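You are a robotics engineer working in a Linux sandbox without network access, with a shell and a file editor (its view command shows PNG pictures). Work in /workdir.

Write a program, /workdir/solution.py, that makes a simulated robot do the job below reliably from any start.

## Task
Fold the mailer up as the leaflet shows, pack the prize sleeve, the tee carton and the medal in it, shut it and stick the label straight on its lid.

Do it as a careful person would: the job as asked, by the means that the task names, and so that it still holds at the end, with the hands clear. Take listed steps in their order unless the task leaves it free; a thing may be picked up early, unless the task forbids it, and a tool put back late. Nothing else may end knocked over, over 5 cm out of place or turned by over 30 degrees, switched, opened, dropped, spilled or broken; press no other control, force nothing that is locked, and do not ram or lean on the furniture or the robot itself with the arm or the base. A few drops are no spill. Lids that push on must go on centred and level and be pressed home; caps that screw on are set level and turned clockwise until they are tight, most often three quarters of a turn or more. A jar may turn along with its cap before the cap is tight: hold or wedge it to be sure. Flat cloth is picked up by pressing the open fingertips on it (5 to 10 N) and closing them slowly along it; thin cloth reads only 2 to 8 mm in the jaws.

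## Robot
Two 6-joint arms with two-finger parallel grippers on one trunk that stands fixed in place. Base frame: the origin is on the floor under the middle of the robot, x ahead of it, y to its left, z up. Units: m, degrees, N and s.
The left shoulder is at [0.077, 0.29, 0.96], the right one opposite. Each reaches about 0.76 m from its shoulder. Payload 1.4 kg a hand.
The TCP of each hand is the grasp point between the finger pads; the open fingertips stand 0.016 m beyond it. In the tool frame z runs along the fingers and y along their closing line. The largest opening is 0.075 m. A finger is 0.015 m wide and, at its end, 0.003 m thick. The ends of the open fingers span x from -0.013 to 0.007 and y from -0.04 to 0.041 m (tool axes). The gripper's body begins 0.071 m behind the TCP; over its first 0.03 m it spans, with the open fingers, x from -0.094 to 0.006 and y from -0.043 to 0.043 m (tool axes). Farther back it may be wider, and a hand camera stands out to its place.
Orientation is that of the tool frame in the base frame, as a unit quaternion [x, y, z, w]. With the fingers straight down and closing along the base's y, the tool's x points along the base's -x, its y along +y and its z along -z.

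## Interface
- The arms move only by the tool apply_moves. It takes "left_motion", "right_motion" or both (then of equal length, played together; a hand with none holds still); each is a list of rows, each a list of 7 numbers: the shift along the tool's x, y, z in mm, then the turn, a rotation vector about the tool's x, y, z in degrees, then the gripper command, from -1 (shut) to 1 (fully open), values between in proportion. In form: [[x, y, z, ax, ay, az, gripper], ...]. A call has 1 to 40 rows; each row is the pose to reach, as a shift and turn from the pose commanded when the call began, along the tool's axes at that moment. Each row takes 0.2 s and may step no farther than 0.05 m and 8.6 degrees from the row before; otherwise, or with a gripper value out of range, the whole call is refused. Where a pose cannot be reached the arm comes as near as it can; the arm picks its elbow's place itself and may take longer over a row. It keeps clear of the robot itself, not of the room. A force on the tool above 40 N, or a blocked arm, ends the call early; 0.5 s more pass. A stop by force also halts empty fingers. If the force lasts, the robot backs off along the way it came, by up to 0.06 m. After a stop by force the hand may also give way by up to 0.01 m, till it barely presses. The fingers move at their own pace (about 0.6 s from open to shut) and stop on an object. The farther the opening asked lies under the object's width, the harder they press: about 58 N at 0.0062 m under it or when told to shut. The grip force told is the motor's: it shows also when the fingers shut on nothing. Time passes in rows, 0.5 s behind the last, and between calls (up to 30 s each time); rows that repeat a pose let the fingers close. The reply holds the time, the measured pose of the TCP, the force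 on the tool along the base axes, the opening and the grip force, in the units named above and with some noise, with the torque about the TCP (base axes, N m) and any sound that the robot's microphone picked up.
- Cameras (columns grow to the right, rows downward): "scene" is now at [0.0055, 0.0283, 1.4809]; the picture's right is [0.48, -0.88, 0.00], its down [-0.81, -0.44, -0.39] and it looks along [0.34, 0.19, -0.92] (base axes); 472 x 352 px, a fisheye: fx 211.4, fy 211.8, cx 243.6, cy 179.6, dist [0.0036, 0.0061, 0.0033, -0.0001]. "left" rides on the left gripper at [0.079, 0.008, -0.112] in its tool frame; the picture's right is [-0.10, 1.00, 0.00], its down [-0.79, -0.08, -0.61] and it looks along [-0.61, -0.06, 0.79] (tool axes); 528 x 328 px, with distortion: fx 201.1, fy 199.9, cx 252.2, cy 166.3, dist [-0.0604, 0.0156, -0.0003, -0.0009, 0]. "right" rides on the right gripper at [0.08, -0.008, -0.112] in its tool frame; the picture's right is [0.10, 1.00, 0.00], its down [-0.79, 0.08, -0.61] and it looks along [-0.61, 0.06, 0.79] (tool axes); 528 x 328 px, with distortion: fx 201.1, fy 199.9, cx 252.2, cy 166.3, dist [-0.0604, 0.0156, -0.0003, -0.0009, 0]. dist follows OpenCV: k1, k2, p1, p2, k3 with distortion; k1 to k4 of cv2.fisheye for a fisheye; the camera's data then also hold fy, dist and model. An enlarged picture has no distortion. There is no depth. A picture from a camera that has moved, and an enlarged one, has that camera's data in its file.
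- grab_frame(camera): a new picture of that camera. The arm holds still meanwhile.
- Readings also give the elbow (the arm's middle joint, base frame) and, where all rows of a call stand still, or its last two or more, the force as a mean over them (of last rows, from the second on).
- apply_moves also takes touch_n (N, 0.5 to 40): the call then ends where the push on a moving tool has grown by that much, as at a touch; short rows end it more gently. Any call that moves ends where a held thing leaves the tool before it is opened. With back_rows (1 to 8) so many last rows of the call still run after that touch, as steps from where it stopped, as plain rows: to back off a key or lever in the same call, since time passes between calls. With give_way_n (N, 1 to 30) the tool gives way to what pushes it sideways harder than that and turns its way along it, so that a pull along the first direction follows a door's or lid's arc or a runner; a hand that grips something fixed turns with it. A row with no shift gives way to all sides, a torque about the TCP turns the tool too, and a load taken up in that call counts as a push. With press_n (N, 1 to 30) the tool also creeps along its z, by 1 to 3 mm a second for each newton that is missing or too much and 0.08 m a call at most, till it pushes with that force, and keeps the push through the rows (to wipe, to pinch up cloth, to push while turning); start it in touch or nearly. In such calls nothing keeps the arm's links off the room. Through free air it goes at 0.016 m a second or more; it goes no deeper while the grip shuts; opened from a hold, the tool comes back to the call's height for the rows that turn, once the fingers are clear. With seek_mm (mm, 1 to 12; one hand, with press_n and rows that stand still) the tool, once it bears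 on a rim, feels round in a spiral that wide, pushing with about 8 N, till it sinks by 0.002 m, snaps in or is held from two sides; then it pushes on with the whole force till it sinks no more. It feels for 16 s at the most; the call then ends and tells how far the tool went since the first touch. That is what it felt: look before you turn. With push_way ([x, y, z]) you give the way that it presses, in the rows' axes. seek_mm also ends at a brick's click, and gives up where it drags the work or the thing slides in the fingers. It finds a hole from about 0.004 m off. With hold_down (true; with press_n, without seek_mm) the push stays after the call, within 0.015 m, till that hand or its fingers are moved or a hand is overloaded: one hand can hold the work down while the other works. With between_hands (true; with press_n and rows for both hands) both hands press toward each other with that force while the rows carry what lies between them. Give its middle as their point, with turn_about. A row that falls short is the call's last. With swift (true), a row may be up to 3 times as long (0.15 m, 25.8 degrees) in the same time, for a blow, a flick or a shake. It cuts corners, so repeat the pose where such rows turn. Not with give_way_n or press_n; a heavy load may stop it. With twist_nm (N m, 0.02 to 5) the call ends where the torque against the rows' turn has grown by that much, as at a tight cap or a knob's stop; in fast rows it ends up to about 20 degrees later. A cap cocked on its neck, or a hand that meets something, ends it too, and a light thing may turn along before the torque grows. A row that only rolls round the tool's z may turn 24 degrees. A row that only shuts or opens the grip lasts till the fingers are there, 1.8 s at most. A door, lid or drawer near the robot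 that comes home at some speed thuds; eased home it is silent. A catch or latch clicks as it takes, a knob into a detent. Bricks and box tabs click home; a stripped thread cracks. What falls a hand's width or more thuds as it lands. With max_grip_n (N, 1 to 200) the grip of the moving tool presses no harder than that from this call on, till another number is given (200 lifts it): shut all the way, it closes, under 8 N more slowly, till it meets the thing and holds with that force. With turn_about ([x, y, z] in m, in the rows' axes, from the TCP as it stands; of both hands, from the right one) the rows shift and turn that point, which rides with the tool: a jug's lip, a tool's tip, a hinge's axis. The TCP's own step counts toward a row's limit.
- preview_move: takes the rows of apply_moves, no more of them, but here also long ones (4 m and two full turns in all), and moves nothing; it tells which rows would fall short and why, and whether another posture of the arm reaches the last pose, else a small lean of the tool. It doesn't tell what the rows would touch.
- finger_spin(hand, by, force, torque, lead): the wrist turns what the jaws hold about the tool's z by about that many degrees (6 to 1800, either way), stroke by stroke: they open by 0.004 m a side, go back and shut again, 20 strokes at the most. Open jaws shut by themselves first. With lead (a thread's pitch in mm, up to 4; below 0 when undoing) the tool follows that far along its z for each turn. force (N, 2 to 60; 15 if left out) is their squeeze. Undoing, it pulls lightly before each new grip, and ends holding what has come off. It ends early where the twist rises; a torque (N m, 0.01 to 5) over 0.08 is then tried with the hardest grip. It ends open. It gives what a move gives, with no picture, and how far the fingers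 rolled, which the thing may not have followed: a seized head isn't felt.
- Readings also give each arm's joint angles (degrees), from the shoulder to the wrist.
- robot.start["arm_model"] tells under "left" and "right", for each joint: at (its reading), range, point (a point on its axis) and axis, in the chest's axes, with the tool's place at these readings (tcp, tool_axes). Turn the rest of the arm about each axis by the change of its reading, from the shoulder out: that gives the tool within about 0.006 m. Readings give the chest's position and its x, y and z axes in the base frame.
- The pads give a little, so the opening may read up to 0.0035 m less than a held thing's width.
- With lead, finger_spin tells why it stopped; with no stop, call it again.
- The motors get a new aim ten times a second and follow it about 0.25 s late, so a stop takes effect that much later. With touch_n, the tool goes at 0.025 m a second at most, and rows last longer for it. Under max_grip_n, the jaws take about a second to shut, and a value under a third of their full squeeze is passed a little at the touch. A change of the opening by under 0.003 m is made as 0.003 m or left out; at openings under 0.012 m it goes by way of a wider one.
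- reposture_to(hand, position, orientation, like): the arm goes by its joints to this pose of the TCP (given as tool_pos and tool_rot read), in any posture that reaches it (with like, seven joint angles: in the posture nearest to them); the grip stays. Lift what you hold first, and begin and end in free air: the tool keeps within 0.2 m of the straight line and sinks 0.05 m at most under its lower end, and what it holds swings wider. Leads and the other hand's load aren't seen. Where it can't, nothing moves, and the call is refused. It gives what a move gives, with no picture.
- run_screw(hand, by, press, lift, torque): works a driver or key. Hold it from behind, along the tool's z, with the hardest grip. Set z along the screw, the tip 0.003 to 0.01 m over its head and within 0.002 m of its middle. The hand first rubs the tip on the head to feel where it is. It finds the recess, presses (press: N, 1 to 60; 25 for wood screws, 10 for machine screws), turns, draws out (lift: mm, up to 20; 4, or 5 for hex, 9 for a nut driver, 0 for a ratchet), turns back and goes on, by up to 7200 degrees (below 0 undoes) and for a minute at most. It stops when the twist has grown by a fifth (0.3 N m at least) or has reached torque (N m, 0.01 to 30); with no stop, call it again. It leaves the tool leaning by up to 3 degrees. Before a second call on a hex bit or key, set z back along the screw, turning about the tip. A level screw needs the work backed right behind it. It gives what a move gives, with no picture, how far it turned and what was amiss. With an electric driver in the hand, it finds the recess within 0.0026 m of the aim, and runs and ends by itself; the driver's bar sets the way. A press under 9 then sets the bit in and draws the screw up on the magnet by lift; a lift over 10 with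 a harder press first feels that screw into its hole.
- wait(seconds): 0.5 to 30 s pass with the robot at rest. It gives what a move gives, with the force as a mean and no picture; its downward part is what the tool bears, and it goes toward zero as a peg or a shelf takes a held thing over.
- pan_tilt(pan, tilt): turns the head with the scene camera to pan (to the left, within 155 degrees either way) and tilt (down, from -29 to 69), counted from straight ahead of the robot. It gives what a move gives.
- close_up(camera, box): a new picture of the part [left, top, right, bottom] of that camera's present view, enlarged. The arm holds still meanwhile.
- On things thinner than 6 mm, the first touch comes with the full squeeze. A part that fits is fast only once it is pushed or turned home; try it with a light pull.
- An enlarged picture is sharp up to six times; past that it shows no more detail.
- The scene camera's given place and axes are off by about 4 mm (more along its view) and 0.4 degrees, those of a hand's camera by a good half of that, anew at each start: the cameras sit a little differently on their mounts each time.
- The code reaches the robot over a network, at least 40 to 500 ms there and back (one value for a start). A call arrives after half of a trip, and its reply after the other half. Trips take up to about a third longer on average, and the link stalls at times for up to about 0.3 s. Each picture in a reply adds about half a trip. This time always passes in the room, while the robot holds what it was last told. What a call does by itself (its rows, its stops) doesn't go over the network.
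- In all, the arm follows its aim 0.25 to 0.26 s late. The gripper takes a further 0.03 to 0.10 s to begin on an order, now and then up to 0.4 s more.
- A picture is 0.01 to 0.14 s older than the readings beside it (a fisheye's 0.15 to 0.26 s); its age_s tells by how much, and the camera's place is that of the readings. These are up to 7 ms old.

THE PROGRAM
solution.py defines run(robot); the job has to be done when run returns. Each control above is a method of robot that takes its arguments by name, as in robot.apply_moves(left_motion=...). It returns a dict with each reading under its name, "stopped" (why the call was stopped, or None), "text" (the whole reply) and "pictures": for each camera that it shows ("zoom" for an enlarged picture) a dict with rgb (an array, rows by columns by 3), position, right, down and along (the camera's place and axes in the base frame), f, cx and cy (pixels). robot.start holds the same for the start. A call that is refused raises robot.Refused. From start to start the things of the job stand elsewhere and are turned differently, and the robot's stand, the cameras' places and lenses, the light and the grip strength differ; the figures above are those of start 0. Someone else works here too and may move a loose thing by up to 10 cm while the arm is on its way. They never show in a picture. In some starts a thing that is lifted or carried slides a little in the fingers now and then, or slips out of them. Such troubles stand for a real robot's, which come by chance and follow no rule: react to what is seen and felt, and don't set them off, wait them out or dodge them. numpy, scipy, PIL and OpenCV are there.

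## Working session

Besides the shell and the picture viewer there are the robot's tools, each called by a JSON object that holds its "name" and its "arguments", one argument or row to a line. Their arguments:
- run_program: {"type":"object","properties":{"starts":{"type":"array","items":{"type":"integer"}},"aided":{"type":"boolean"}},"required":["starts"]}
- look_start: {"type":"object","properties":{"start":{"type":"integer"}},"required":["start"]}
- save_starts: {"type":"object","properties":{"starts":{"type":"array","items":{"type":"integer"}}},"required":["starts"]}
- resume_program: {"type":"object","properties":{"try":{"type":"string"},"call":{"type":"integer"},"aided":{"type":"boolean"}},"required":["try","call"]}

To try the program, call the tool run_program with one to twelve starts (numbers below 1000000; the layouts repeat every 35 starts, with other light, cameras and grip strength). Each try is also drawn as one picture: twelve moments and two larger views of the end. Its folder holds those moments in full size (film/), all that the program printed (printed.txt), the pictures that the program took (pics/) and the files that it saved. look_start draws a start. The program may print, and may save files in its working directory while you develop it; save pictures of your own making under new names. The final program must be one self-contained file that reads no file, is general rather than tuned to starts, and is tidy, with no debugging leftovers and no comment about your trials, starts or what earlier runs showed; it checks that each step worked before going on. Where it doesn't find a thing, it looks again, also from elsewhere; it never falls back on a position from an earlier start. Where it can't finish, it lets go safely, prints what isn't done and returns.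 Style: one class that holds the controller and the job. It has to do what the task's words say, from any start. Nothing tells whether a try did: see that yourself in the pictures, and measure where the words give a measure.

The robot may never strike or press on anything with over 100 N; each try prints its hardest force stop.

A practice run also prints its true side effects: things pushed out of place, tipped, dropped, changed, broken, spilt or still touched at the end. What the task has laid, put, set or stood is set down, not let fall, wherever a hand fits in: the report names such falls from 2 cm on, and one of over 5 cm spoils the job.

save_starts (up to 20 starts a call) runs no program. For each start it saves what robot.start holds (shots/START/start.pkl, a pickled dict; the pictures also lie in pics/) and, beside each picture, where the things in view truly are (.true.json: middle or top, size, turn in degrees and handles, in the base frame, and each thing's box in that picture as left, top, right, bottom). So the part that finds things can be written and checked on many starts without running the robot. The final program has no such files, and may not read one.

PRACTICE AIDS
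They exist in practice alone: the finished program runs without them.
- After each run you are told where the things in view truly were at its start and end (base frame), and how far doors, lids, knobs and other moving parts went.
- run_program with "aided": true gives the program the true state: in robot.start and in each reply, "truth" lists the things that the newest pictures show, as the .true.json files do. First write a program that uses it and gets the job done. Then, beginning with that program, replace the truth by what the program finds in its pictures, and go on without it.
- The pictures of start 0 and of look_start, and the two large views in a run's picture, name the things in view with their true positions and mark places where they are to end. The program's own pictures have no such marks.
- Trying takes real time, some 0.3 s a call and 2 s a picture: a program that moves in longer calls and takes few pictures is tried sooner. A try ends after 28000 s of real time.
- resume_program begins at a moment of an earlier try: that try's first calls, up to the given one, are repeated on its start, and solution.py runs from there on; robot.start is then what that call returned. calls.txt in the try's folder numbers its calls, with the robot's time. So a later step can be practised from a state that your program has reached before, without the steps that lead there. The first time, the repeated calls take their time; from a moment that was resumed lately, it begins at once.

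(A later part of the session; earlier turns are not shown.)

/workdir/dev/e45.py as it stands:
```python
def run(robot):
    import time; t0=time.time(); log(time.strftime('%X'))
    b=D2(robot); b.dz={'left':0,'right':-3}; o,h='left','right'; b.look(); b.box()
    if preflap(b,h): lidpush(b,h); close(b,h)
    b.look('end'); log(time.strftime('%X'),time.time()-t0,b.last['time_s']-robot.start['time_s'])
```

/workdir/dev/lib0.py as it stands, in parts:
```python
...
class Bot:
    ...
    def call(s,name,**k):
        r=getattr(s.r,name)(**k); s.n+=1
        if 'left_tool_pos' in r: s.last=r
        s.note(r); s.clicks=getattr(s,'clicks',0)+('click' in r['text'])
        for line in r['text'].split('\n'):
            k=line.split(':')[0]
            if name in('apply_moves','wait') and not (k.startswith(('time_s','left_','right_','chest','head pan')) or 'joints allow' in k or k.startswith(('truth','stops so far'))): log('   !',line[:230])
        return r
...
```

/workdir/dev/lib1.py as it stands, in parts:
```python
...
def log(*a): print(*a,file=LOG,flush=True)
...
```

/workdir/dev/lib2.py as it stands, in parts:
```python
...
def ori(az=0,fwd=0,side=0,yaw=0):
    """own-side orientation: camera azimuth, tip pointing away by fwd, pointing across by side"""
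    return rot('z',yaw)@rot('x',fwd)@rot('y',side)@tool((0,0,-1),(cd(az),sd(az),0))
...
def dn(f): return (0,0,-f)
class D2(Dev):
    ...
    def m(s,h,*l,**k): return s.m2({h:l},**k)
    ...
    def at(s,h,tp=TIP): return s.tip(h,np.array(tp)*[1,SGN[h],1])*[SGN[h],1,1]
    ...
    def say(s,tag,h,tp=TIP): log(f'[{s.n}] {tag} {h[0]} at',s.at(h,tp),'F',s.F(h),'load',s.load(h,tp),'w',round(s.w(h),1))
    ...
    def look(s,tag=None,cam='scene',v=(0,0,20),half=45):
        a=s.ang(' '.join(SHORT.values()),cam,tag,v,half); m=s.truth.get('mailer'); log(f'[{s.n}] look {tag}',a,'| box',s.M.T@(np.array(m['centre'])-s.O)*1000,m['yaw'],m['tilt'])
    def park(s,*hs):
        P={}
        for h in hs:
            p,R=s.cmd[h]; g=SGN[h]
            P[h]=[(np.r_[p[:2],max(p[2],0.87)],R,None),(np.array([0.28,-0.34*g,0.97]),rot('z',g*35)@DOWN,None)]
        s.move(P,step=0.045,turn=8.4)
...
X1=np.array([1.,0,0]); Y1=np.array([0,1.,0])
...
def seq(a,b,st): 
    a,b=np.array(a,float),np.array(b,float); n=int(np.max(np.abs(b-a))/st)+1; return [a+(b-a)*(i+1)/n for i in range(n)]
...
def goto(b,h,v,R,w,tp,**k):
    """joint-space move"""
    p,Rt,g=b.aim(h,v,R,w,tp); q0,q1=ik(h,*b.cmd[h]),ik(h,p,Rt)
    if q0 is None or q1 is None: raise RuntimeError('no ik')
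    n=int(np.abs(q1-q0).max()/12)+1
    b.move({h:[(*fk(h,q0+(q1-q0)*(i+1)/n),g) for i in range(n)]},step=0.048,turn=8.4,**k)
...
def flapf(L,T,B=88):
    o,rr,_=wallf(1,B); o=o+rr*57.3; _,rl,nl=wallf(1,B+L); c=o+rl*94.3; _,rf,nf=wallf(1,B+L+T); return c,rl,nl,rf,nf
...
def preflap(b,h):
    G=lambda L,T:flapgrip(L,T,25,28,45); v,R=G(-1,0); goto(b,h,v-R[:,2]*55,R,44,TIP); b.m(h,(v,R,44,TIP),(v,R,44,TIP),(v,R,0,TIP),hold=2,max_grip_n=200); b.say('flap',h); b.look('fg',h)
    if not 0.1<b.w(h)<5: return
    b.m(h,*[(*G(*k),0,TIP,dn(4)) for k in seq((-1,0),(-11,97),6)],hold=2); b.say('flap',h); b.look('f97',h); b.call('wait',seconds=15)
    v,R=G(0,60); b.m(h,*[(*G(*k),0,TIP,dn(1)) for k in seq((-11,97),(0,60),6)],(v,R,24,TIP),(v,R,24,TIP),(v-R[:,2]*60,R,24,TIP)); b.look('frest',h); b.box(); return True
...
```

```bash
cd /workdir; dev/lg 5 400 | sed -E 's/ (F|Lo|Lt|Li|Lfe|Lbe|Ro|Rt|Ri|Rfe|Rbe)=[0-9.]+//g' | cut -c1-200
```

```text
08:13:40
[2] look None Lw=78.8 Rw=79.4 | box [0. 0. 1.] -88.0 0
[5] flap r at [ 27.5  54.3 183.8] F [-1.4  1.2  2.5] load [-0.9  0.4 -1. ] w 1.9
[6] look fg B=90.0 L=-3.3 Lw=78.8 Rw=79.4 | box [1. 1. 1.] -88.0 0
[7] flap r at [ 26.7  36.  150.8] F [ 0.3 -0.6  3. ] load [-0.3  0.8 -2.4] w 1.9
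[8] look f97 B=89.8 T=91.1 Lw=78.8 Rw=79.4 | box [1.1 2.  7. ] -87.0 7
[11] look frest B=89.6 T=52.4 Lw=78.8 Rw=79.4 | box [0.1 3.  1. ] -88.0 0
[14] look l0 B=89.6 T=52.4 Lw=78.8 Rw=79.4 | box [0. 0. 1.] -88.0 0
[15] lid r at [ 25.   30.1 139.1] F [0.2 2.9 1.3] load [-0.4 -0.7 -0.3] w 0.0
   want [ 22.   30.1 140.9]
[16] look l15 B=90.9 L=5.2 T=52.3 Lw=78.8 Rw=79.4 | box [-0.3 -9.   1. ] -91.0 0
[17] lid r at [ 26.9   8.6 128.8] F [0.3 2.8 0.1] load [-0.5 -0.9 -0.6] w 0.0
   want [ 22.    9.4 133.2]
[18] look l30 B=91.3 L=5.1 T=52.1 Lw=78.8 Rw=79.3 | box [ -2.  -28.9   1. ] -95.0 0
[19] lid r at [ 27.1 -27.4  89.7] F [-0.   1.8  0.5] load [-0.7 -0.4 -1.2] w 0.0
   want [ 22.  -27.4  94.3]
[20] look l66 B=91.3 L=6.0 T=52.0 Lw=78.7 Rw=79.3 | box [ -7.3 -66.8   1. ] -106.0 0
[22] look lrest B=91.3 T=52.0 Lw=78.7 Rw=79.3 | box [ -7.4 -68.8   1. ] -107.0 0
[24] c r at [ 15.9 -40.7 147.1] F [ 1.9 -0.6  1.9] load [-0.9 -0.4 -2.8] w 56.5
   want [ 22.  -47.  135.7]
[25] look c0 L=6.4 T=60.3 Lw=78.7 Rw=79.3 | box [-1.2  0.7  1. ] -107.0 0
[26] c r at [  8.1 -43.5 136.7] F [2.2 0.5 4.8] load [-2.  -0.7 -6. ] w 56.5
   want [ 22.  -55.4 113.8]
[27] look c46_62 B=91.3 L=12.8 T=64.8 Lw=78.7 Rw=79.3 | box [-1.2  0.7  1. ] -107.0 0
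[28] c r at [  1.3 -23.1 133.5] F [ 2.4 -0.5  7. ] load [-3.2 -0.3 -9. ] w 56.5
   want [ 22.  -45.5  98.6]
[29] look c46_90 B=91.3 L=7.0 T=58.2 Lw=78.7 Rw=79.3 | box [-1.2  0.7  1. ] -107.0 0
[30] c r at [  0.5  -1.2 129.1] F [ 0.9 -0.1  6.9] load [-2.1  0.2 -8.4] w 51.0
   want [ 22.  -29.3  92.3]
[31] look c45_118 B=90.8 T=52.8 Lw=78.7 Rw=79.3 | box [-1.2  0.7  1. ] -107.0 0
[32] c r at [  0.    3.5 132.7] F [1.4 0.5 7.8] load [-2.3 -1.  -8. ] w 34.9
   want [ 22.  -27.8  92.9]
[33] look c45_120 B=90.8 L=5.6 T=52.7 Lw=78.7 Rw=79.3 | box [-1.2  0.7  1. ] -107.0 0
[34] c r at [ -7.1 -16.8 115.3] F [ 1.6 -1.5 10.6] load [ -4.9   1.6 -11.6] w 35.2
   want [ 22.  -35.   61.6]
[35] look c67_120 B=91.2 L=23.7 T=52.7 Lw=81.5 Rw=80.9 | box [-5.3  3.6  1. ] -107.0 0
[37] look rel L=30.8 T=52.4 Lw=85.7 Rw=85.6 | box [-5.3  3.6  1. ] -107.0 0
[38] down r at [ 20.8 -16.9  61.1] F [ 1.2 -0.8  4.6] load [-0.6  1.3 -4.4] w 64.0
[39] look down L=85.3 T=46.3 Lw=88.8 Rw=88.8 | box [ 5.8 29.   1. ] -101.0 0
[40] press r at [ 23.9 -18.7  56.6] F [ 0.4  0.7 11.3] load [  0.1   1.1 -11.6] w 64.3
[41] look press L=86.0 T=37.3 Lw=88.8 Rw=88.8 | box [ 5.8 29.   1. ] -101.0 0
[44] look off L=54.4 T=42.0 Lw=88.0 Rw=88.0 | box [ 5.5 29.9  1. ] -100.0 0
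[46] look end L=54.4 T=42.0 Lw=88.0 Rw=88.0 | box [ 5.5 29.9  1. ] -100.0 0
08:16:43 183.54320287704468 68.89999999999998
```

View /workdir/t.png

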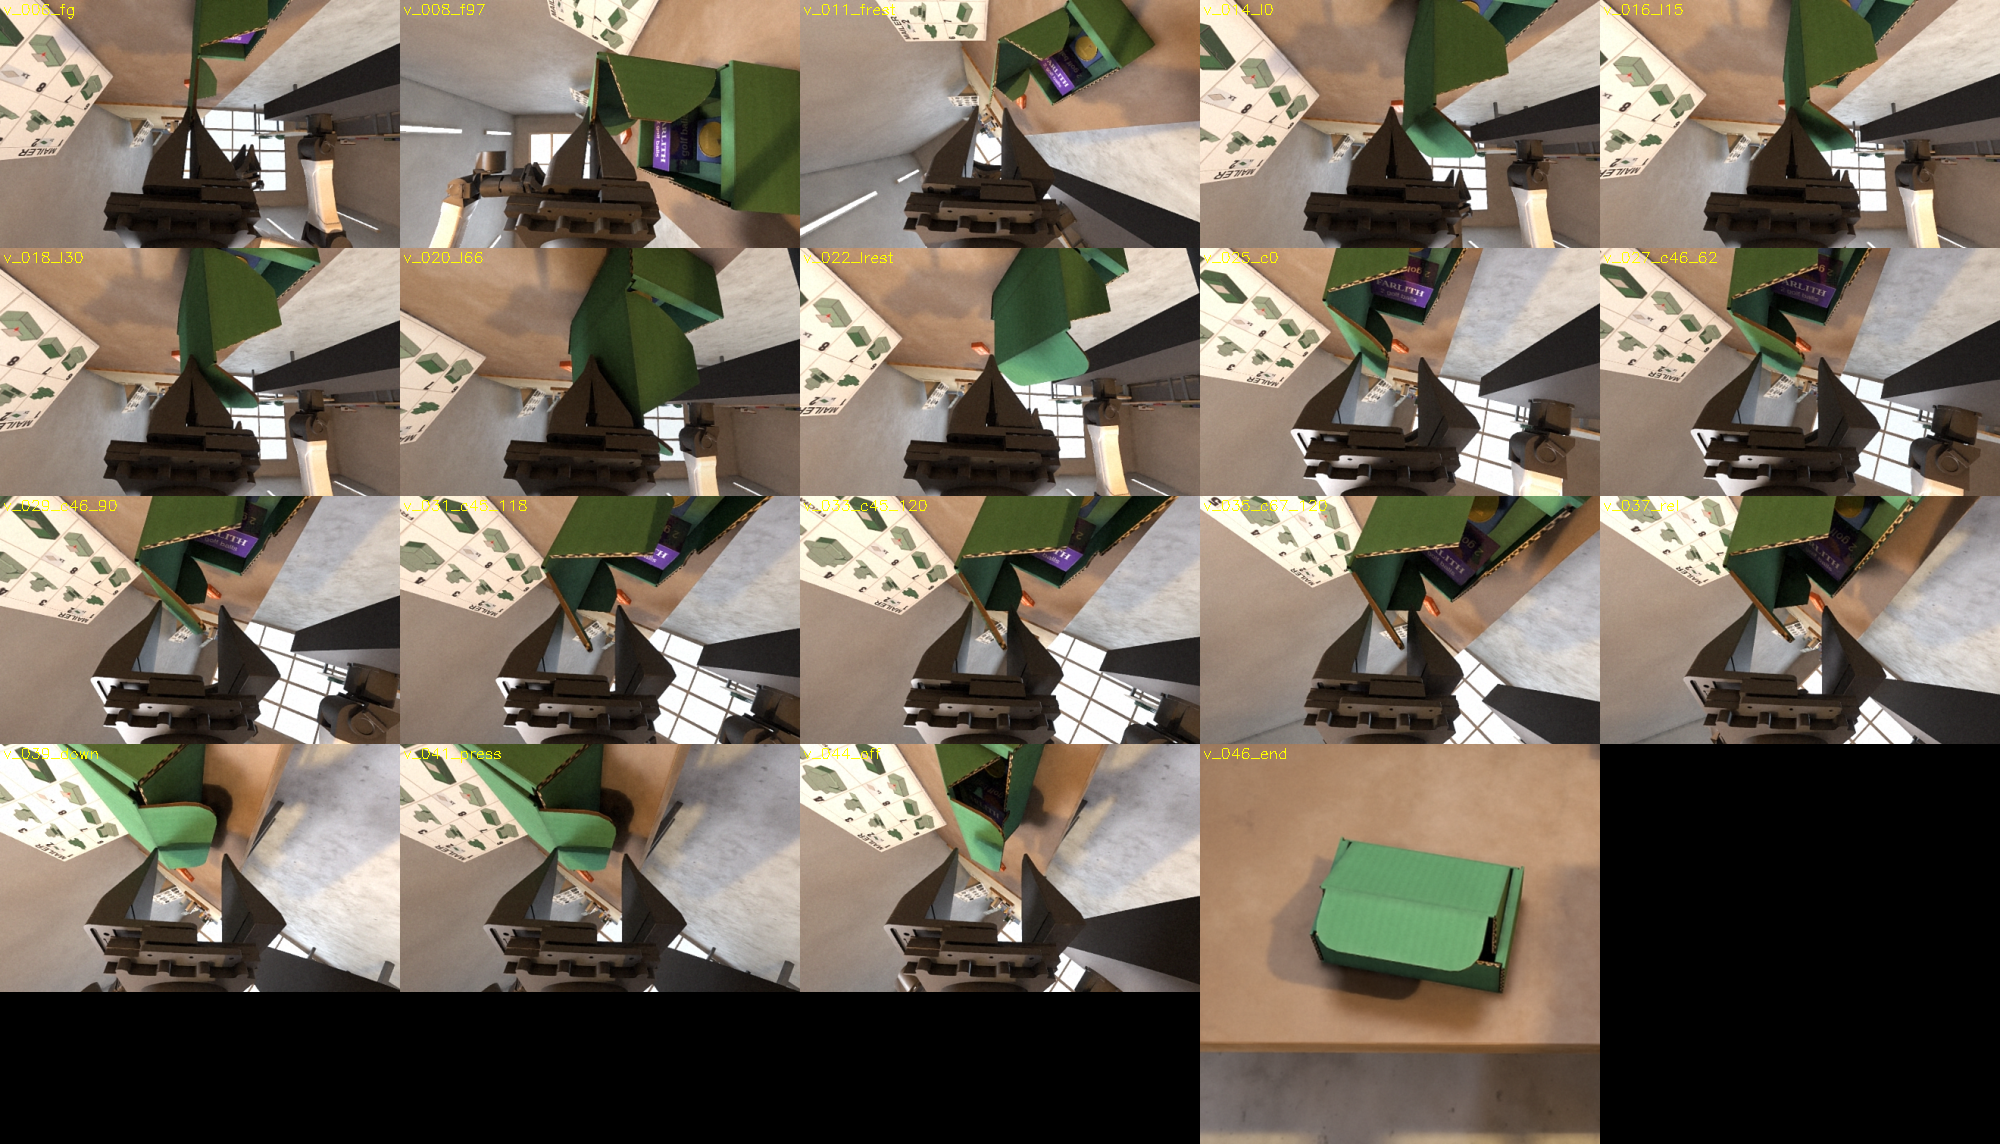

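```bash
cd /workdir; cat >> dev/lib2.py <<'E'
def flaptip(L,T,r,fw,w,mt,ml,f,x=18,lam=40):
    c,rl,nl,rf,nf=flapf(L,T,90.8); P=c+rf*r-nf*1.4; a,d=(P-c)/1000,(P-[0,49,58.7])/1000
    F=np.linalg.solve([[-a[2],a[1]],[-d[2],d[1]]],[mt,ml])
    return P+X1*x,ori(0,fw,lam),w,(7,w/2,16),(0,F[0],F[1]-f)
def close(b,h):
    k=flaptip(0,50,38,15,64,0,0,0); goto(b,h,k[0]+[70,-10,35],*k[1:4]); b.m(h,(k[0]+[30,5,28],*k[1:4]),(k[0]+[0,6,10],*k[1:4]),hold=1); b.m(h,k,hold=1,step=0.006); b.say('c',h,k[3]); log('   want',k[0]); b.look('c0',h)
    K=[(0,50,38,15,64,0,0,0),(14,62,38,12,62,.06,.1,0),(19,90,37,5,58,.11,.14,0),(23,117,36,0,48,.12,.16,0),(25,120,35,0,35,0,0,4),(45,120,35,16,35,0,0,2.5),(66,120,35,36,35,0,0,2)]
    for k0,k1 in zip(K,K[1:]):
        b.m(h,*[flaptip(*k) for k in seq(k0,k1,4)],hold=2); k=flaptip(*k1); b.say('c',h,k[3]); log('   want',k[0],np.array(k[4])); b.look(f'c{k1[0]}_{k1[1]}',h)
    R=k[1]
    def rear(L,w,f=1.5): c,rl,nl,_,_=flapf(L,0,90); return c-rl*32-nl*1.4+X1*18,R,w,(7,-w/2,16),dn(f)
    b.m(h,rear(67,44),rear(67,54),rear(67,64),hold=2); b.look('rel',h)
    b.m(h,rear(72,64,2),rear(80,64,3),rear(90,64,4),hold=2,step=0.005); b.say('down',h,(7,-32,16))
    b.m(h,rear(90,64,12),hold=3); b.say('press',h,(7,-32,16)); b.look('press',h); b.call('wait',seconds=5); k=rear(90,64,0); b.m(h,k,(k[0]+[20,0,70],*k[1:4])); b.look('off',h); b.park(h)
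E
sed -i 's/lidpush(b,h); //' dev/e45.py
dev/mk e45; python3 dev/dry.py 12 .44 .06 -89;  grep -E 'NO IK|LIMIT|want' /tmp/log.txt | head -20
```

```text
calls 37 time 53
   want [ 18.   18.3 178.1]
   want [ 18.  -12.6 159.9] [ 0.   0.  -1.6]
   want [ 18.  -19.  136.2] [ 0.   0.7 -2.9]
   want [ 18.  -13.7 118. ] [ 0.   1.2 -3.7]
   want [ 18.  -13.7 115.4] [ 0. -0. -4.]
   want [ 18.  -29.3  90.8] [ 0.   0.  -2.5]
   want [ 18.  -35.7  60.9] [ 0.  0. -2.]
```

{"name": "resume_program", "arguments": {
  "try": "062_start12",
  "call": 435,
  "aided": true
}}

```text
start 12: the program ran to its end; ended at 851 s after 38 calls; force stops 0; side effects: none; picture: runs/064_start12/film.png
truly, at the start (base frame, m): mailer middle [0.384, 0.056, 0.741], turned -91.0 degrees; prize sleeve middle [0.609, 0.286, 0.761], turned -170.0 degrees; mailer inside top [0.388, 0.056, 0.743], turned -91.0 degrees; tee carton middle [0.455, 0.383, 0.749], turned 111.0 degrees; medal middle [0.355, -0.209, 0.749], turned -172.0 degrees; label middle [0.602, -0.17, 0.804], turned -97.0 degrees; mailer right front ear middle [0.307, -0.044, 0.741], turned to -0.0 degrees (shut 90.0, open 0.0); mailer right outer wall middle [0.383, -0.056, 0.741], turned to -0.0 degrees (shut 90.0, open 0.0); mailer right wall top middle [0.383, -0.088, 0.741], turned to -0.0 degrees (shut 90.0, open 0.0); mailer front wall middle [0.307, 0.057, 0.741], turned to 0.0 degrees (shut 90.0, open 0.0); mailer right inner wall middle [0.382, -0.119, 0.741], turned to -0.0 degrees (shut 90.0, open 0.0); mailer right back ear middle [0.459, -0.046, 0.741], turned to 0.0 degrees (shut 90.0, open 0.0); mailer left front ear middle [0.309, 0.158, 0.741], turned to -0.0 degrees (shut 90.0, open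 0.0); mailer back wall middle [0.462, 0.055, 0.741], turned to -0.0 degrees (shut 90.0, open 0.0); mailer left outer wall middle [0.385, 0.168, 0.741], turned to -0.0 degrees (shut 90.0, open 0.0); mailer right lid wing middle [0.537, -0.038, 0.741], turned to 0.0 degrees (shut 90.0, open 0.0)
truly, at the end (base frame, m): mailer middle [0.436, 0.069, 0.741], turned -91.0 degrees; prize sleeve middle [0.438, 0.103, 0.764], turned -180.0 degrees; tee carton middle [0.445, 0.408, 0.749], turned 117.0 degrees; medal middle [0.434, 0.042, 0.752], turned 179.0 degrees; label middle [0.602, -0.17, 0.804], turned -97.0 degrees; mailer left lid wing middle [0.439, 0.142, 0.821], turned to 87.4 degrees (shut 90.0, open 0.0); mailer left wall top middle [0.438, 0.149, 0.799], turned to 82.8 degrees (shut 90.0, open 0.0); mailer left front ear middle [0.411, 0.15, 0.768], turned to 89.4 degrees (shut 90.0, open 0.0); mailer tuck flap middle [0.398, 0.07, 0.865], turned to 61.5 degrees (shut 90.0, open 0.0); mailer left outer wall middle [0.438, 0.153, 0.77], turned to 89.6 degrees (shut 90.0, open 0.0); mailer left inner wall middle [0.438, 0.146, 0.772], turned to 96.4 degrees (shut 90.0, open 0.0); mailer lid middle [0.453, 0.069, 0.834], turned to 39.4 degrees (shut 90.0, open 0.0); mailer front wall middle [0.387, 0.07, 0.77], turned to 91.0 degrees (shut 90.0, open 0.0); mailer back wall middle [0.484, 0.068, 0.77], turned to 91.3 degrees (shut 90.0, open 0.0); mailer right lid wing middle [0.435, -0.004, 0.821], turned to 87.4 degrees (shut 90.0, open 0.0); mailer right wall top middle [0.434, -0.011, 0.799], turned to 83.9 degrees (shut 90.0, open 0.0)
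truly, parts that move: mailer right front ear turns from 90 (shut) to 0 (open) degrees: -0 at the start, -0 to 89.4 on the way, 89.4 at the end; mailer right outer wall turns from 90 (shut) to 0 (open) degrees: -0 at the start, -0 to 89.5 on the way, 89.5 at the end; mailer right wall top turns from 90 (shut) to 0 (open) degrees: -0 at the start, -0 to 83.9 on the way, 83.9 at the end; mailer front wall turns from 90 (shut) to 0 (open) degrees: 0 at the start, 0 to 91.4 on the way, 91 at the end; mailer right inner wall turns from 90 (shut) to 0 (open) degrees: -0 at the start, -0 to 95.3 on the way, 95.3 at the end; mailer right back ear turns from 90 (shut) to 0 (open) degrees: 0 at the start, 0 to 0 on the way, 0 at the end; mailer left front ear turns from 90 (shut) to 0 (open) degrees: -0 at the start, -0 to 89.4 on the way, 89.4 at the end; mailer back wall turns from 90 (shut) to 0 (open) degrees: -0 at the start, -0 to 91.4 on the way, 91.3 at the end
```

```bash
cd /workdir; dev/lg 5 400 | sed -E 's/ (F|Lo|Lt|Li|Lfe|Lbe|Ro|Rt|Ri|Rfe|Rbe)=[0-9.]+//g' | cut -c1-200
```

```text
08:18:51
[2] look None Lw=78.8 Rw=79.4 | box [0. 0. 1.] -88.0 0
[5] flap r at [ 27.7  55.2 183.3] F [-1.2  0.6  1.9] load [-0.8  0.2 -1.1] w 1.9
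[6] look fg B=89.9 L=-3.5 Lw=78.8 Rw=79.4 | box [0. 1. 2.] -88.0 0
[7] flap r at [ 26.5  36.1 150.6] F [ 0.5 -0.6  3.4] load [-0.1  0.5 -2.6] w 1.9
[8] look f97 B=89.7 T=90.9 Lw=78.8 Rw=79.4 | box [1.1 3.  7. ] -87.0 6
[11] look frest B=89.6 T=52.3 Lw=78.8 Rw=79.4 | box [-1.6 10.1  1. ] -88.0 0
[14] c r at [ 21.2  18.7 175.6] F [-0.7  1.9  1.5] load [-0.6  0.2 -0.2] w 64.0
   want [ 18.   18.3 178.1]
[15] look c0 B=89.6 T=54.0 Lw=78.8 Rw=79.4 | box [0. 0. 1.] -88.0 0
[16] c r at [ 21.6  -8.  157. ] F [-0.8  0.9  1.5] load [-0.4 -0.5 -1.5] w 60.9
   want [ 18.  -12.6 159.9] [ 0.   0.  -1.6]
[17] look c14_62 B=91.1 L=9.6 T=68.9 Lw=78.8 Rw=79.4 | box [0. 0. 1.] -88.0 0
[18] c r at [ 22.3 -13.8 137.5] F [ 2.  -1.8  2.6] load [-0.6 -0.2 -3.1] w 57.8
   want [ 18.  -19.  136.2] [ 0.   0.7 -2.9]
[19] look c19_90 B=91.3 L=13.8 T=91.4 Lw=78.8 Rw=79.4 | box [0. 0. 1.] -88.0 0
[20] c r at [ 22.2  -3.3 124.1] F [ 1.  -1.7  4.2] load [-0.9 -0.3 -4.2] w 51.2
   want [ 18.  -13.7 118. ] [ 0.   1.2 -3.7]
[21] look c23_117 B=90.5 T=100.4 Lw=78.8 Rw=79.4 | box [-0. -1.  1.] -88.0 0
[22] c r at [ 20.2   2.  123.8] F [-0.9  0.5  6.1] load [-1.2 -1.5 -5. ] w 50.7
   want [ 18.  -13.7 115.4] [ 0. -0. -4.]
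[23] look c25_120 B=90.4 T=101.5 Lw=78.8 Rw=79.4 | box [-0. -1.  1.] -88.0 0
[24] c r at [ 19.  -11.3 110. ] F [0.6 0.8 6.3] load [-3.4  0.5 -7.2] w 50.5
   want [ 18.  -29.3  90.8] [ 0.   0.  -2.5]
[25] look c45_120 B=90.9 L=13.8 T=104.4 Lw=78.8 Rw=79.4 | box [-1.  0.  1.] -89.0 0
[26] c r at [ 13.  -18.2  88.9] F [ 2.  -2.4  7.3] load [-4.6  3.4 -9.1] w 50.5
   want [ 18.  -35.7  60.9] [ 0.  0. -2.]
[27] look c66_120 B=91.3 L=30.5 T=108.7 Lw=85.7 Rw=85.5 | box [-4.9  4.2  1. ] -90.0 0
[29] look rel B=91.4 L=40.2 T=61.6 Lw=87.5 Rw=87.5 | box [-4.9  3.2  1. ] -91.0 0
[30] down r at [11.9  2.1 95.2] F [ 2.8 -1.9 11.3] load [-3.3  3.7 -9.5] w 63.9
[31] press r at [15.6 -6.6 71.5] F [ 1.2 -1.9 11.4] load [ -0.4   0.  -13.5] w 66.8
[32] look press B=91.1 L=67.4 T=52.8 Lw=88.4 Rw=88.4 | box [-6.8  6.2  1. ] -91.0 0
   ! stopped in row 5 (right hand): the held thing left the tool; the commanded pose is now the measured one
[36] look off B=91.3 L=39.4 T=61.5 Lw=87.4 Rw=87.4 | box [-4.1 -3.9  1. ] -91.0 0
[38] look end B=91.3 L=39.4 T=61.5 Lw=87.4 Rw=87.4 | box [-4.1 -3.9  1. ] -91.0 0
08:21:52 180.92042899131775 61.39999999999998
```

View /workdir/t.png

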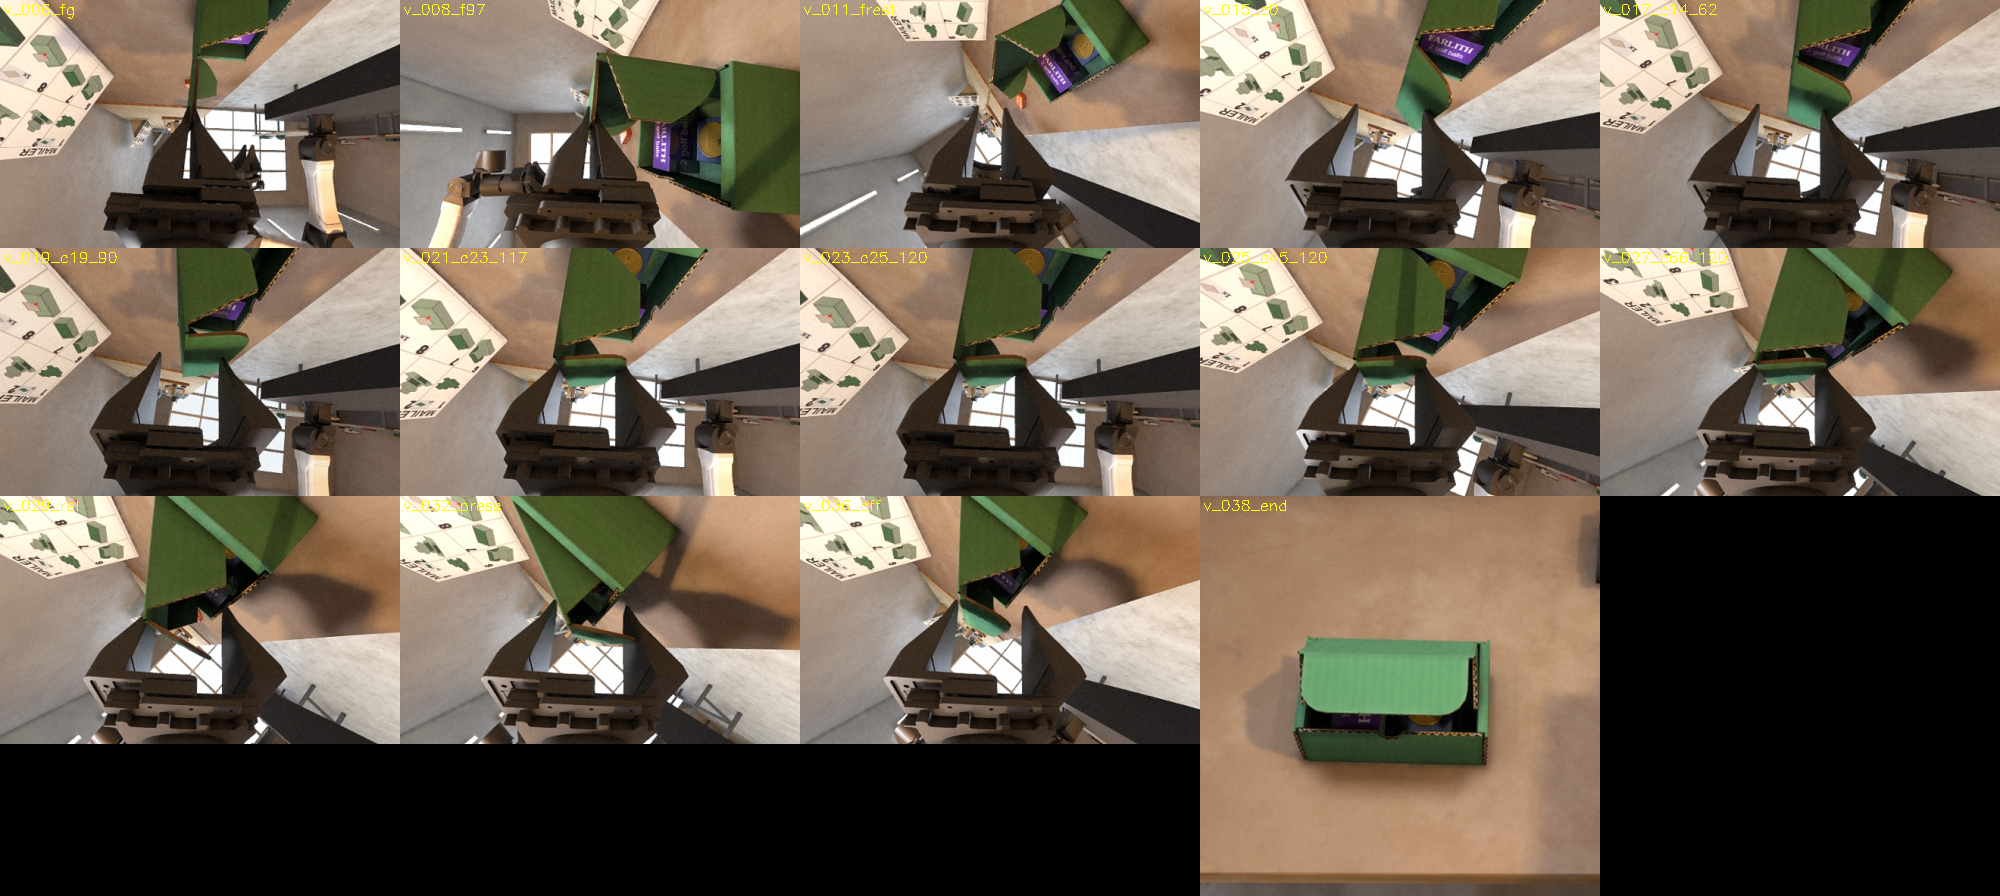

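```bash
cd /workdir; cat >> dev/lib2.py <<'E'
def close(b,h):
    k=flaptip(0,50,33,15,56,0,0,0); goto(b,h,k[0]+[70,-10,35],*k[1:4]); b.m(h,(k[0]+[30,5,28],*k[1:4]),(k[0]+[0,4,10],*k[1:4]),hold=1); b.m(h,k,hold=1,step=0.006,max_grip_n=20)
    K=[(0,50,33,15,56,0,0,0),(14,62,33,8,52,.06,.11,0),(17,88,32,0,48,.11,.15,0),(17,97,32,0,35,.12,.15,0),(20,122,34,0,30,.12,.2,.5),(24,130,33,0,27,.1,.25,1),(45,130,33,20,27,0,0,4),(65,130,33,40,27,0,0,2)]
    for k0,k1 in zip(K,K[1:]):
        b.m(h,*[flaptip(*k) for k in seq(k0,k1,4)],hold=2); k=flaptip(*k1); b.say('c',h,k[3]); log('   want',k[0],np.array(k[4]))
        if k1[1]>90: b.look(f'c{k1[0]}_{k1[1]}',h)
    R=k[1]
    def rear(L,w,f=1.5): c,rl,nl,_,_=flapf(L,0,90); return c-rl*32-nl*1.4+X1*18,R,w,(7,-w/2,16),dn(f)
    b.m(h,rear(66,36),rear(66,44),rear(66,54),rear(66,64),hold=2); b.look('rel',h)
    b.m(h,rear(72,64,2),rear(80,64,3),rear(90,64,4),hold=2,step=0.005); b.say('down',h,(7,-32,16))
    b.m(h,rear(90,64,12),hold=3); b.say('press',h,(7,-32,16)); b.look('press',h); b.call('wait',seconds=5); k=rear(90,64,0); b.m(h,k,(k[0]+[20,0,70],*k[1:4])); b.look('off',h); b.park(h)
E
sed -i "s/b.look('fg',h)/pass/; s/b.look('f97',h); //" dev/lib2.py
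dev/mk e45; python3 dev/dry.py 12 .44 .06 -89;  grep -E 'NO IK|LIMIT|want' /tmp/log.txt | head -20
```

```text
calls 34 time 53
   want [ 18.   -7.7 158.8] [ 0.  -0.  -1.9]
   want [ 18.  -11.8 141.1] [ 0.   0.7 -3.4]
   want [ 18.  -10.3 136.3] [ 0.   0.9 -3.7]
   want [ 18.   -7.  120.6] [ 0.   0.8 -5. ]
   want [ 18.   -6.7 115. ] [ 0.   0.7 -6.2]
   want [ 18.  -23.2  91.6] [ 0. -0. -4.]
   want [ 18.  -30.2  65.2] [ 0.  0. -2.]
```

{"name": "resume_program", "arguments": {
  "try": "062_start12",
  "call": 435,
  "aided": true
}}

```text
start 12: the program ran to its end; ended at 851 s after 34 calls; force stops 0; side effects: none; picture: runs/065_start12/film.png
truly, at the start (base frame, m): mailer middle [0.384, 0.056, 0.741], turned -91.0 degrees; prize sleeve middle [0.609, 0.286, 0.761], turned -170.0 degrees; mailer inside top [0.388, 0.056, 0.743], turned -91.0 degrees; tee carton middle [0.455, 0.383, 0.749], turned 111.0 degrees; medal middle [0.355, -0.209, 0.749], turned -172.0 degrees; label middle [0.602, -0.17, 0.804], turned -97.0 degrees; mailer right front ear middle [0.307, -0.044, 0.741], turned to -0.0 degrees (shut 90.0, open 0.0); mailer right outer wall middle [0.383, -0.056, 0.741], turned to -0.0 degrees (shut 90.0, open 0.0); mailer right wall top middle [0.383, -0.088, 0.741], turned to -0.0 degrees (shut 90.0, open 0.0); mailer front wall middle [0.307, 0.057, 0.741], turned to 0.0 degrees (shut 90.0, open 0.0); mailer right inner wall middle [0.382, -0.119, 0.741], turned to -0.0 degrees (shut 90.0, open 0.0); mailer right back ear middle [0.459, -0.046, 0.741], turned to 0.0 degrees (shut 90.0, open 0.0); mailer left front ear middle [0.309, 0.158, 0.741], turned to -0.0 degrees (shut 90.0, open 0.0); mailer back wall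 middle [0.462, 0.055, 0.741], turned to -0.0 degrees (shut 90.0, open 0.0); mailer left outer wall middle [0.385, 0.168, 0.741], turned to -0.0 degrees (shut 90.0, open 0.0); mailer right lid wing middle [0.537, -0.038, 0.741], turned to 0.0 degrees (shut 90.0, open 0.0)
truly, at the end (base frame, m): mailer middle [0.403, 0.053, 0.741], turned -101.0 degrees; prize sleeve middle [0.412, 0.087, 0.764], turned 170.0 degrees; mailer inside top [0.407, 0.052, 0.743], turned -101.0 degrees; tee carton middle [0.445, 0.408, 0.749], turned 117.0 degrees; medal middle [0.4, 0.028, 0.752], turned 170.0 degrees; label middle [0.602, -0.17, 0.804], turned -97.0 degrees; mailer left lid wing middle [0.427, 0.125, 0.833], turned to 81.7 degrees (shut 90.0, open 0.0); mailer left wall top middle [0.419, 0.132, 0.799], turned to 82.8 degrees (shut 90.0, open 0.0); mailer tuck flap middle [0.387, 0.056, 0.877], turned to 82.4 degrees (shut 90.0, open 0.0); mailer left outer wall middle [0.419, 0.135, 0.77], turned to 89.6 degrees (shut 90.0, open 0.0); mailer left inner wall middle [0.418, 0.128, 0.772], turned to 96.4 degrees (shut 90.0, open 0.0); mailer front wall middle [0.355, 0.063, 0.77], turned to 90.9 degrees (shut 90.0, open 0.0); mailer lid middle [0.43, 0.048, 0.842], turned to 23.6 degrees (shut 90.0, open 0.0); mailer right lid wing middle [0.397, -0.022, 0.833], turned to 81.3 degrees (shut 90.0, open 0.0); mailer right wall top middle [0.387, -0.025, 0.799], turned to 83.9 degrees (shut 90.0, open 0.0); mailer right outer wall middle [0.387, -0.029, 0.77], turned to 89.5 degrees (shut 90.0, open 0.0)
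truly, parts that move: mailer right front ear turns from 90 (shut) to 0 (open) degrees: -0 at the start, -0 to 89.4 on the way, 89.4 at the end; mailer right outer wall turns from 90 (shut) to 0 (open) degrees: -0 at the start, -0 to 89.5 on the way, 89.5 at the end; mailer right wall top turns from 90 (shut) to 0 (open) degrees: -0 at the start, -0 to 83.9 on the way, 83.9 at the end; mailer front wall turns from 90 (shut) to 0 (open) degrees: 0 at the start, 0 to 91.2 on the way, 90.9 at the end; mailer right inner wall turns from 90 (shut) to 0 (open) degrees: -0 at the start, -0 to 95.3 on the way, 95.3 at the end; mailer right back ear turns from 90 (shut) to 0 (open) degrees: 0 at the start, 0 to 0 on the way, 0 at the end; mailer left front ear turns from 90 (shut) to 0 (open) degrees: -0 at the start, -0 to 89.4 on the way, 89.4 at the end; mailer back wall turns from 90 (shut) to 0 (open) degrees: -0 at the start, -0 to 91.4 on the way, 91.3 at the end
```

```bash
cd /workdir; dev/lg 4 400 | sed -E 's/ (F|Lo|Lt|Li|Lfe|Lbe|Ro|Rt|Ri|Rfe|Rbe)=[0-9.]+//g' | cut -c1-200
```

```text
08:23:02
[2] look None Lw=78.8 Rw=79.4 | box [0. 0. 1.] -88.0 0
[5] flap r at [ 27.4  54.2 185.2] F [-1.3  0.5  2.4] load [-0.8  0.2 -1.3] w 1.9
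[6] flap r at [ 26.5  35.7 150.4] F [ 1.5 -0.6  2.9] load [-0.4  1.  -2.6] w 1.9
[9] look frest B=89.6 T=52.8 Lw=78.8 Rw=79.4 | box [-0.9  4.   1. ] -88.0 0
[13] c r at [ 20.6  -3.5 155.7] F [-1.2  1.7  2.9] load [ 0.  -0.8 -1.5] w 52.9
   want [ 18.   -7.7 158.8] [ 0.  -0.  -1.9]
[14] c r at [ 21.8  -7.8 141.4] F [ 0.7 -1.3  2.8] load [-0.2 -0.4 -3.3] w 46.9
   want [ 18.  -11.8 141.1] [ 0.   0.7 -3.4]
[15] c r at [ 21.3  -5.2 133.9] F [-0.1  0.5  3.1] load [-0.2  0.  -3.3] w 35.5
   want [ 18.  -10.3 136.3] [ 0.   0.9 -3.7]
[16] look c17_97 B=91.3 L=10.8 T=103.6 Lw=78.8 Rw=79.4 | box [0. 0. 1.] -88.0 0
[17] c r at [ 21.5  -2.6 124.5] F [ 0.3 -0.   4.1] load [-0.9  0.3 -6.1] w 29.7
   want [ 18.   -7.  120.6] [ 0.   0.8 -5. ]
[18] look c20_122 B=91.3 L=14.5 T=119.5 Lw=78.8 Rw=79.4 | box [0. 0. 1.] -88.0 0
[19] c r at [ 21.2  -0.3 118.6] F [ 0.1 -0.   5.5] load [-1.   0.2 -7.2] w 26.0
   want [ 18.   -6.7 115. ] [ 0.   0.7 -6.2]
[20] look c24_130 B=91.3 L=15.9 T=132.4 Lw=78.8 Rw=79.4 | box [0. 0. 1.] -88.0 0
[21] c r at [ 19.4  -8.6 100. ] F [1.1 1.3 5. ] load [-0.8 -1.2 -5.1] w 26.2
   want [ 18.  -23.2  91.6] [ 0. -0. -4.]
[22] look c45_130 B=91.4 L=26.0 T=141.9 Lw=83.6 Rw=83.3 | box [-0. -1.  1.] -88.0 0
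[23] c r at [ 18.5 -20.1  78.8] F [ 1.9 -0.5  5.6] load [-2.8  1.9 -5.4] w 26.2
   want [ 18.  -30.2  65.2] [ 0.  0. -2.]
[24] look c65_130 B=91.3 L=46.5 T=141.7 Lw=87.8 Rw=87.8 | box [-0. -1.  1.] -88.0 0
[26] look rel B=91.4 L=42.6 T=82.5 Lw=87.7 Rw=87.7 | box [ 0.9 -2.   1. ] -88.0 0
[27] down r at [16.3  4.  94.2] F [ 4.2 -0.6 10.9] load [-2.7  1.6 -8.3] w 63.1
[28] press r at [17.3  2.  89.2] F [ 4.3 -2.5 18.3] load [ -2.1   0.9 -14.8] w 62.7
[29] look press B=91.3 L=44.0 T=82.5 Lw=87.7 Rw=87.7 | box [ 0.9 -3.   1. ] -89.0 0
[32] look off B=91.3 L=23.6 T=82.4 Lw=81.7 Rw=81.3 | box [  9.9 -31.4   1. ] -101.0 0
[34] look end L=23.6 T=82.4 Lw=81.7 Rw=81.3 | box [  9.9 -31.4   1. ] -101.0 0
08:27:10 248.86599469184875 60.89999999999998
```

View /workdir/t.png

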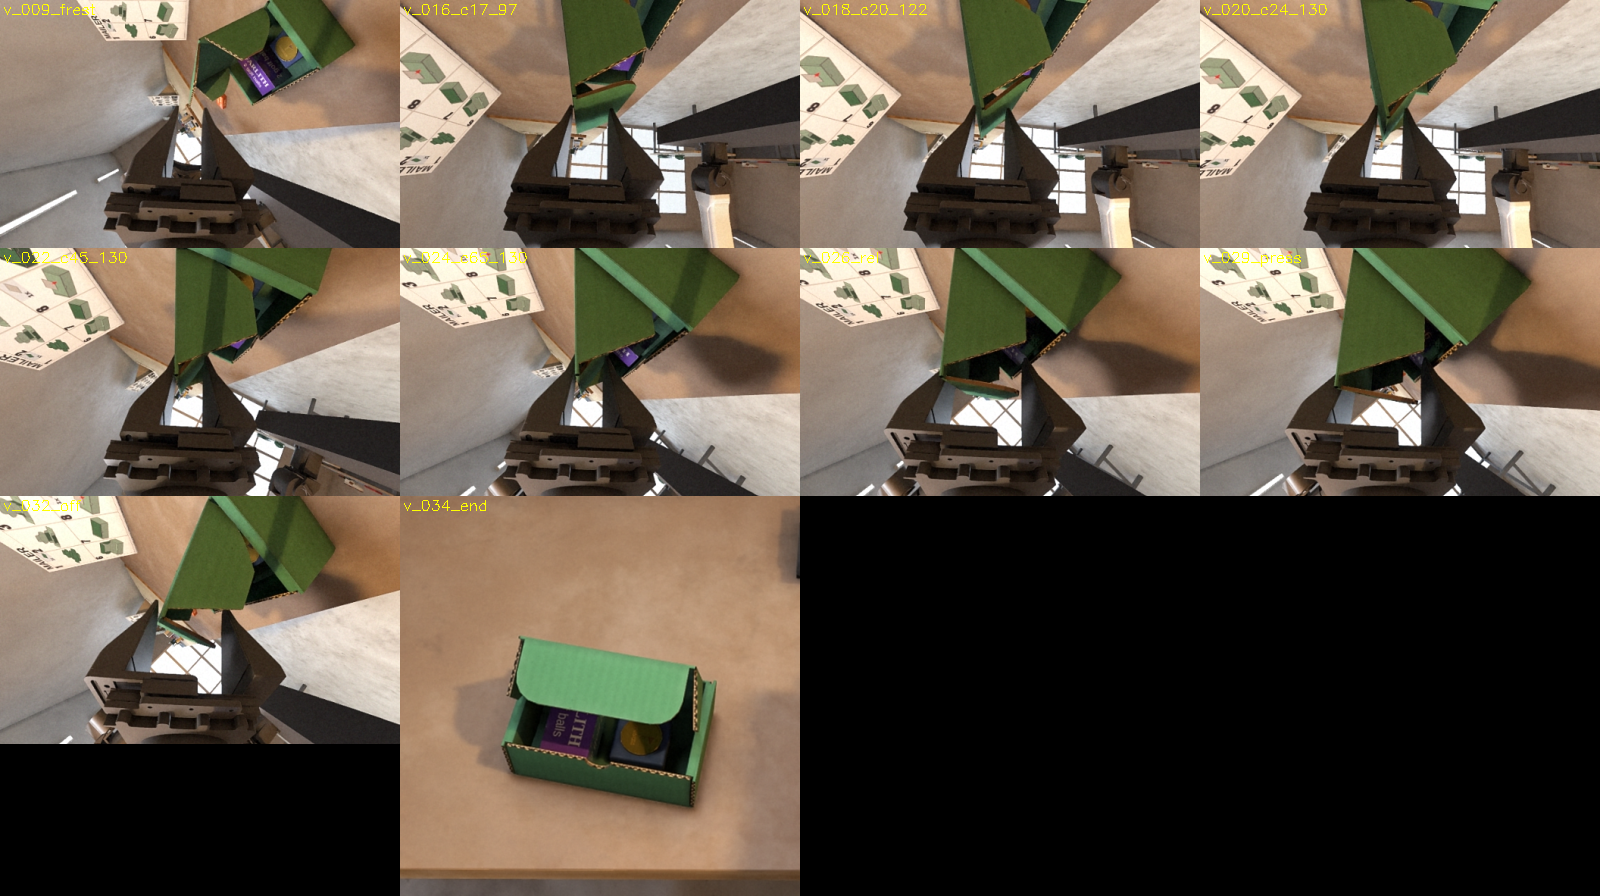

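```bash
cd /workdir; cat >> dev/lib2.py <<'E'
def close(b,h):
    k=flaptip(0,50,33,15,56,0,0,0); goto(b,h,k[0]+[70,-10,35],*k[1:4]); b.m(h,(k[0]+[30,5,28],*k[1:4]),(k[0]+[0,4,10],*k[1:4]),hold=1); b.m(h,k,hold=1,step=0.006,max_grip_n=20)
    K=[(0,50,33,15,56,0,0,0),(14,62,33,8,52,.06,.11,0),(17,88,32,0,48,.11,.15,0),(17,97,32,0,35,.12,.15,0),(19,118,33,0,29,.12,.2,0),(22,144,33,0,20,.05,.15,1)]
    b.m(h,*[flaptip(*k) for k0,k1 in zip(K,K[1:]) for k in seq(k0,k1,4)],hold=2); k=flaptip(*K[-1]); b.say('c',h,k[3]); log('   want',k[0],np.array(k[4])); b.look('sq',h)
    K=[K[-1],(45,144,34,22,20,0,0,5.5),(66,144,34,40,20,0,0,4.5)]
    b.m(h,*[flaptip(*k) for k0,k1 in zip(K,K[1:]) for k in seq(k0,k1,4)],hold=2); k=flaptip(*K[-1]); f=4.5
    for i in range(4):
        b.say('c',h,k[3]); log('   want',k[0],f); e=b.at(h,k[3])[2]-k[0][2]
        if e<2: break
        f+=min(e*.4,2.5); b.m(h,(*k[:4],dn(f)),hold=2)
    b.look('in',h); P=b.at(h,(7,-10,16)); log(P)
    def rear(P,fw,w,f): return P,ori(0,fw,40),w,(7,-w/2,16),dn(f)
    b.m(h,*[rear(P,*k) for k in seq((40,20,3),(5,64,3),5)],hold=2); b.say('rel',h,(7,-32,16)); b.look('rel',h)
    def on(L): c,rl,nl,_,_=flapf(L,0,90); return c-rl*32-nl*1.4+X1*18
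    b.m(h,rear(on(74),5,64,4),rear(on(82),0,64,5),rear(on(90),-3,64,5),hold=2,step=0.005); b.say('down',h,(7,-32,16)); b.look('down',h)
    b.m(h,rear(on(90),-3,64,12),hold=3); b.say('press',h,(7,-32,16)); b.call('wait',seconds=5); k=rear(on(90),-3,64,0); b.m(h,k,(k[0]+[20,0,70],*k[1:4])); b.look('off',h); b.park(h)
E
dev/mk e45; python3 dev/dry.py 12 .44 .06 -89;  grep -E 'NO IK|LIMIT|want' /tmp/log.txt | head -20
```

```text
calls 26 time 48
   want [ 18.    2.8 113.8] [ 0.   0.5 -4.8]
   want [ 18.  -22.3  65.9] 4.5
```

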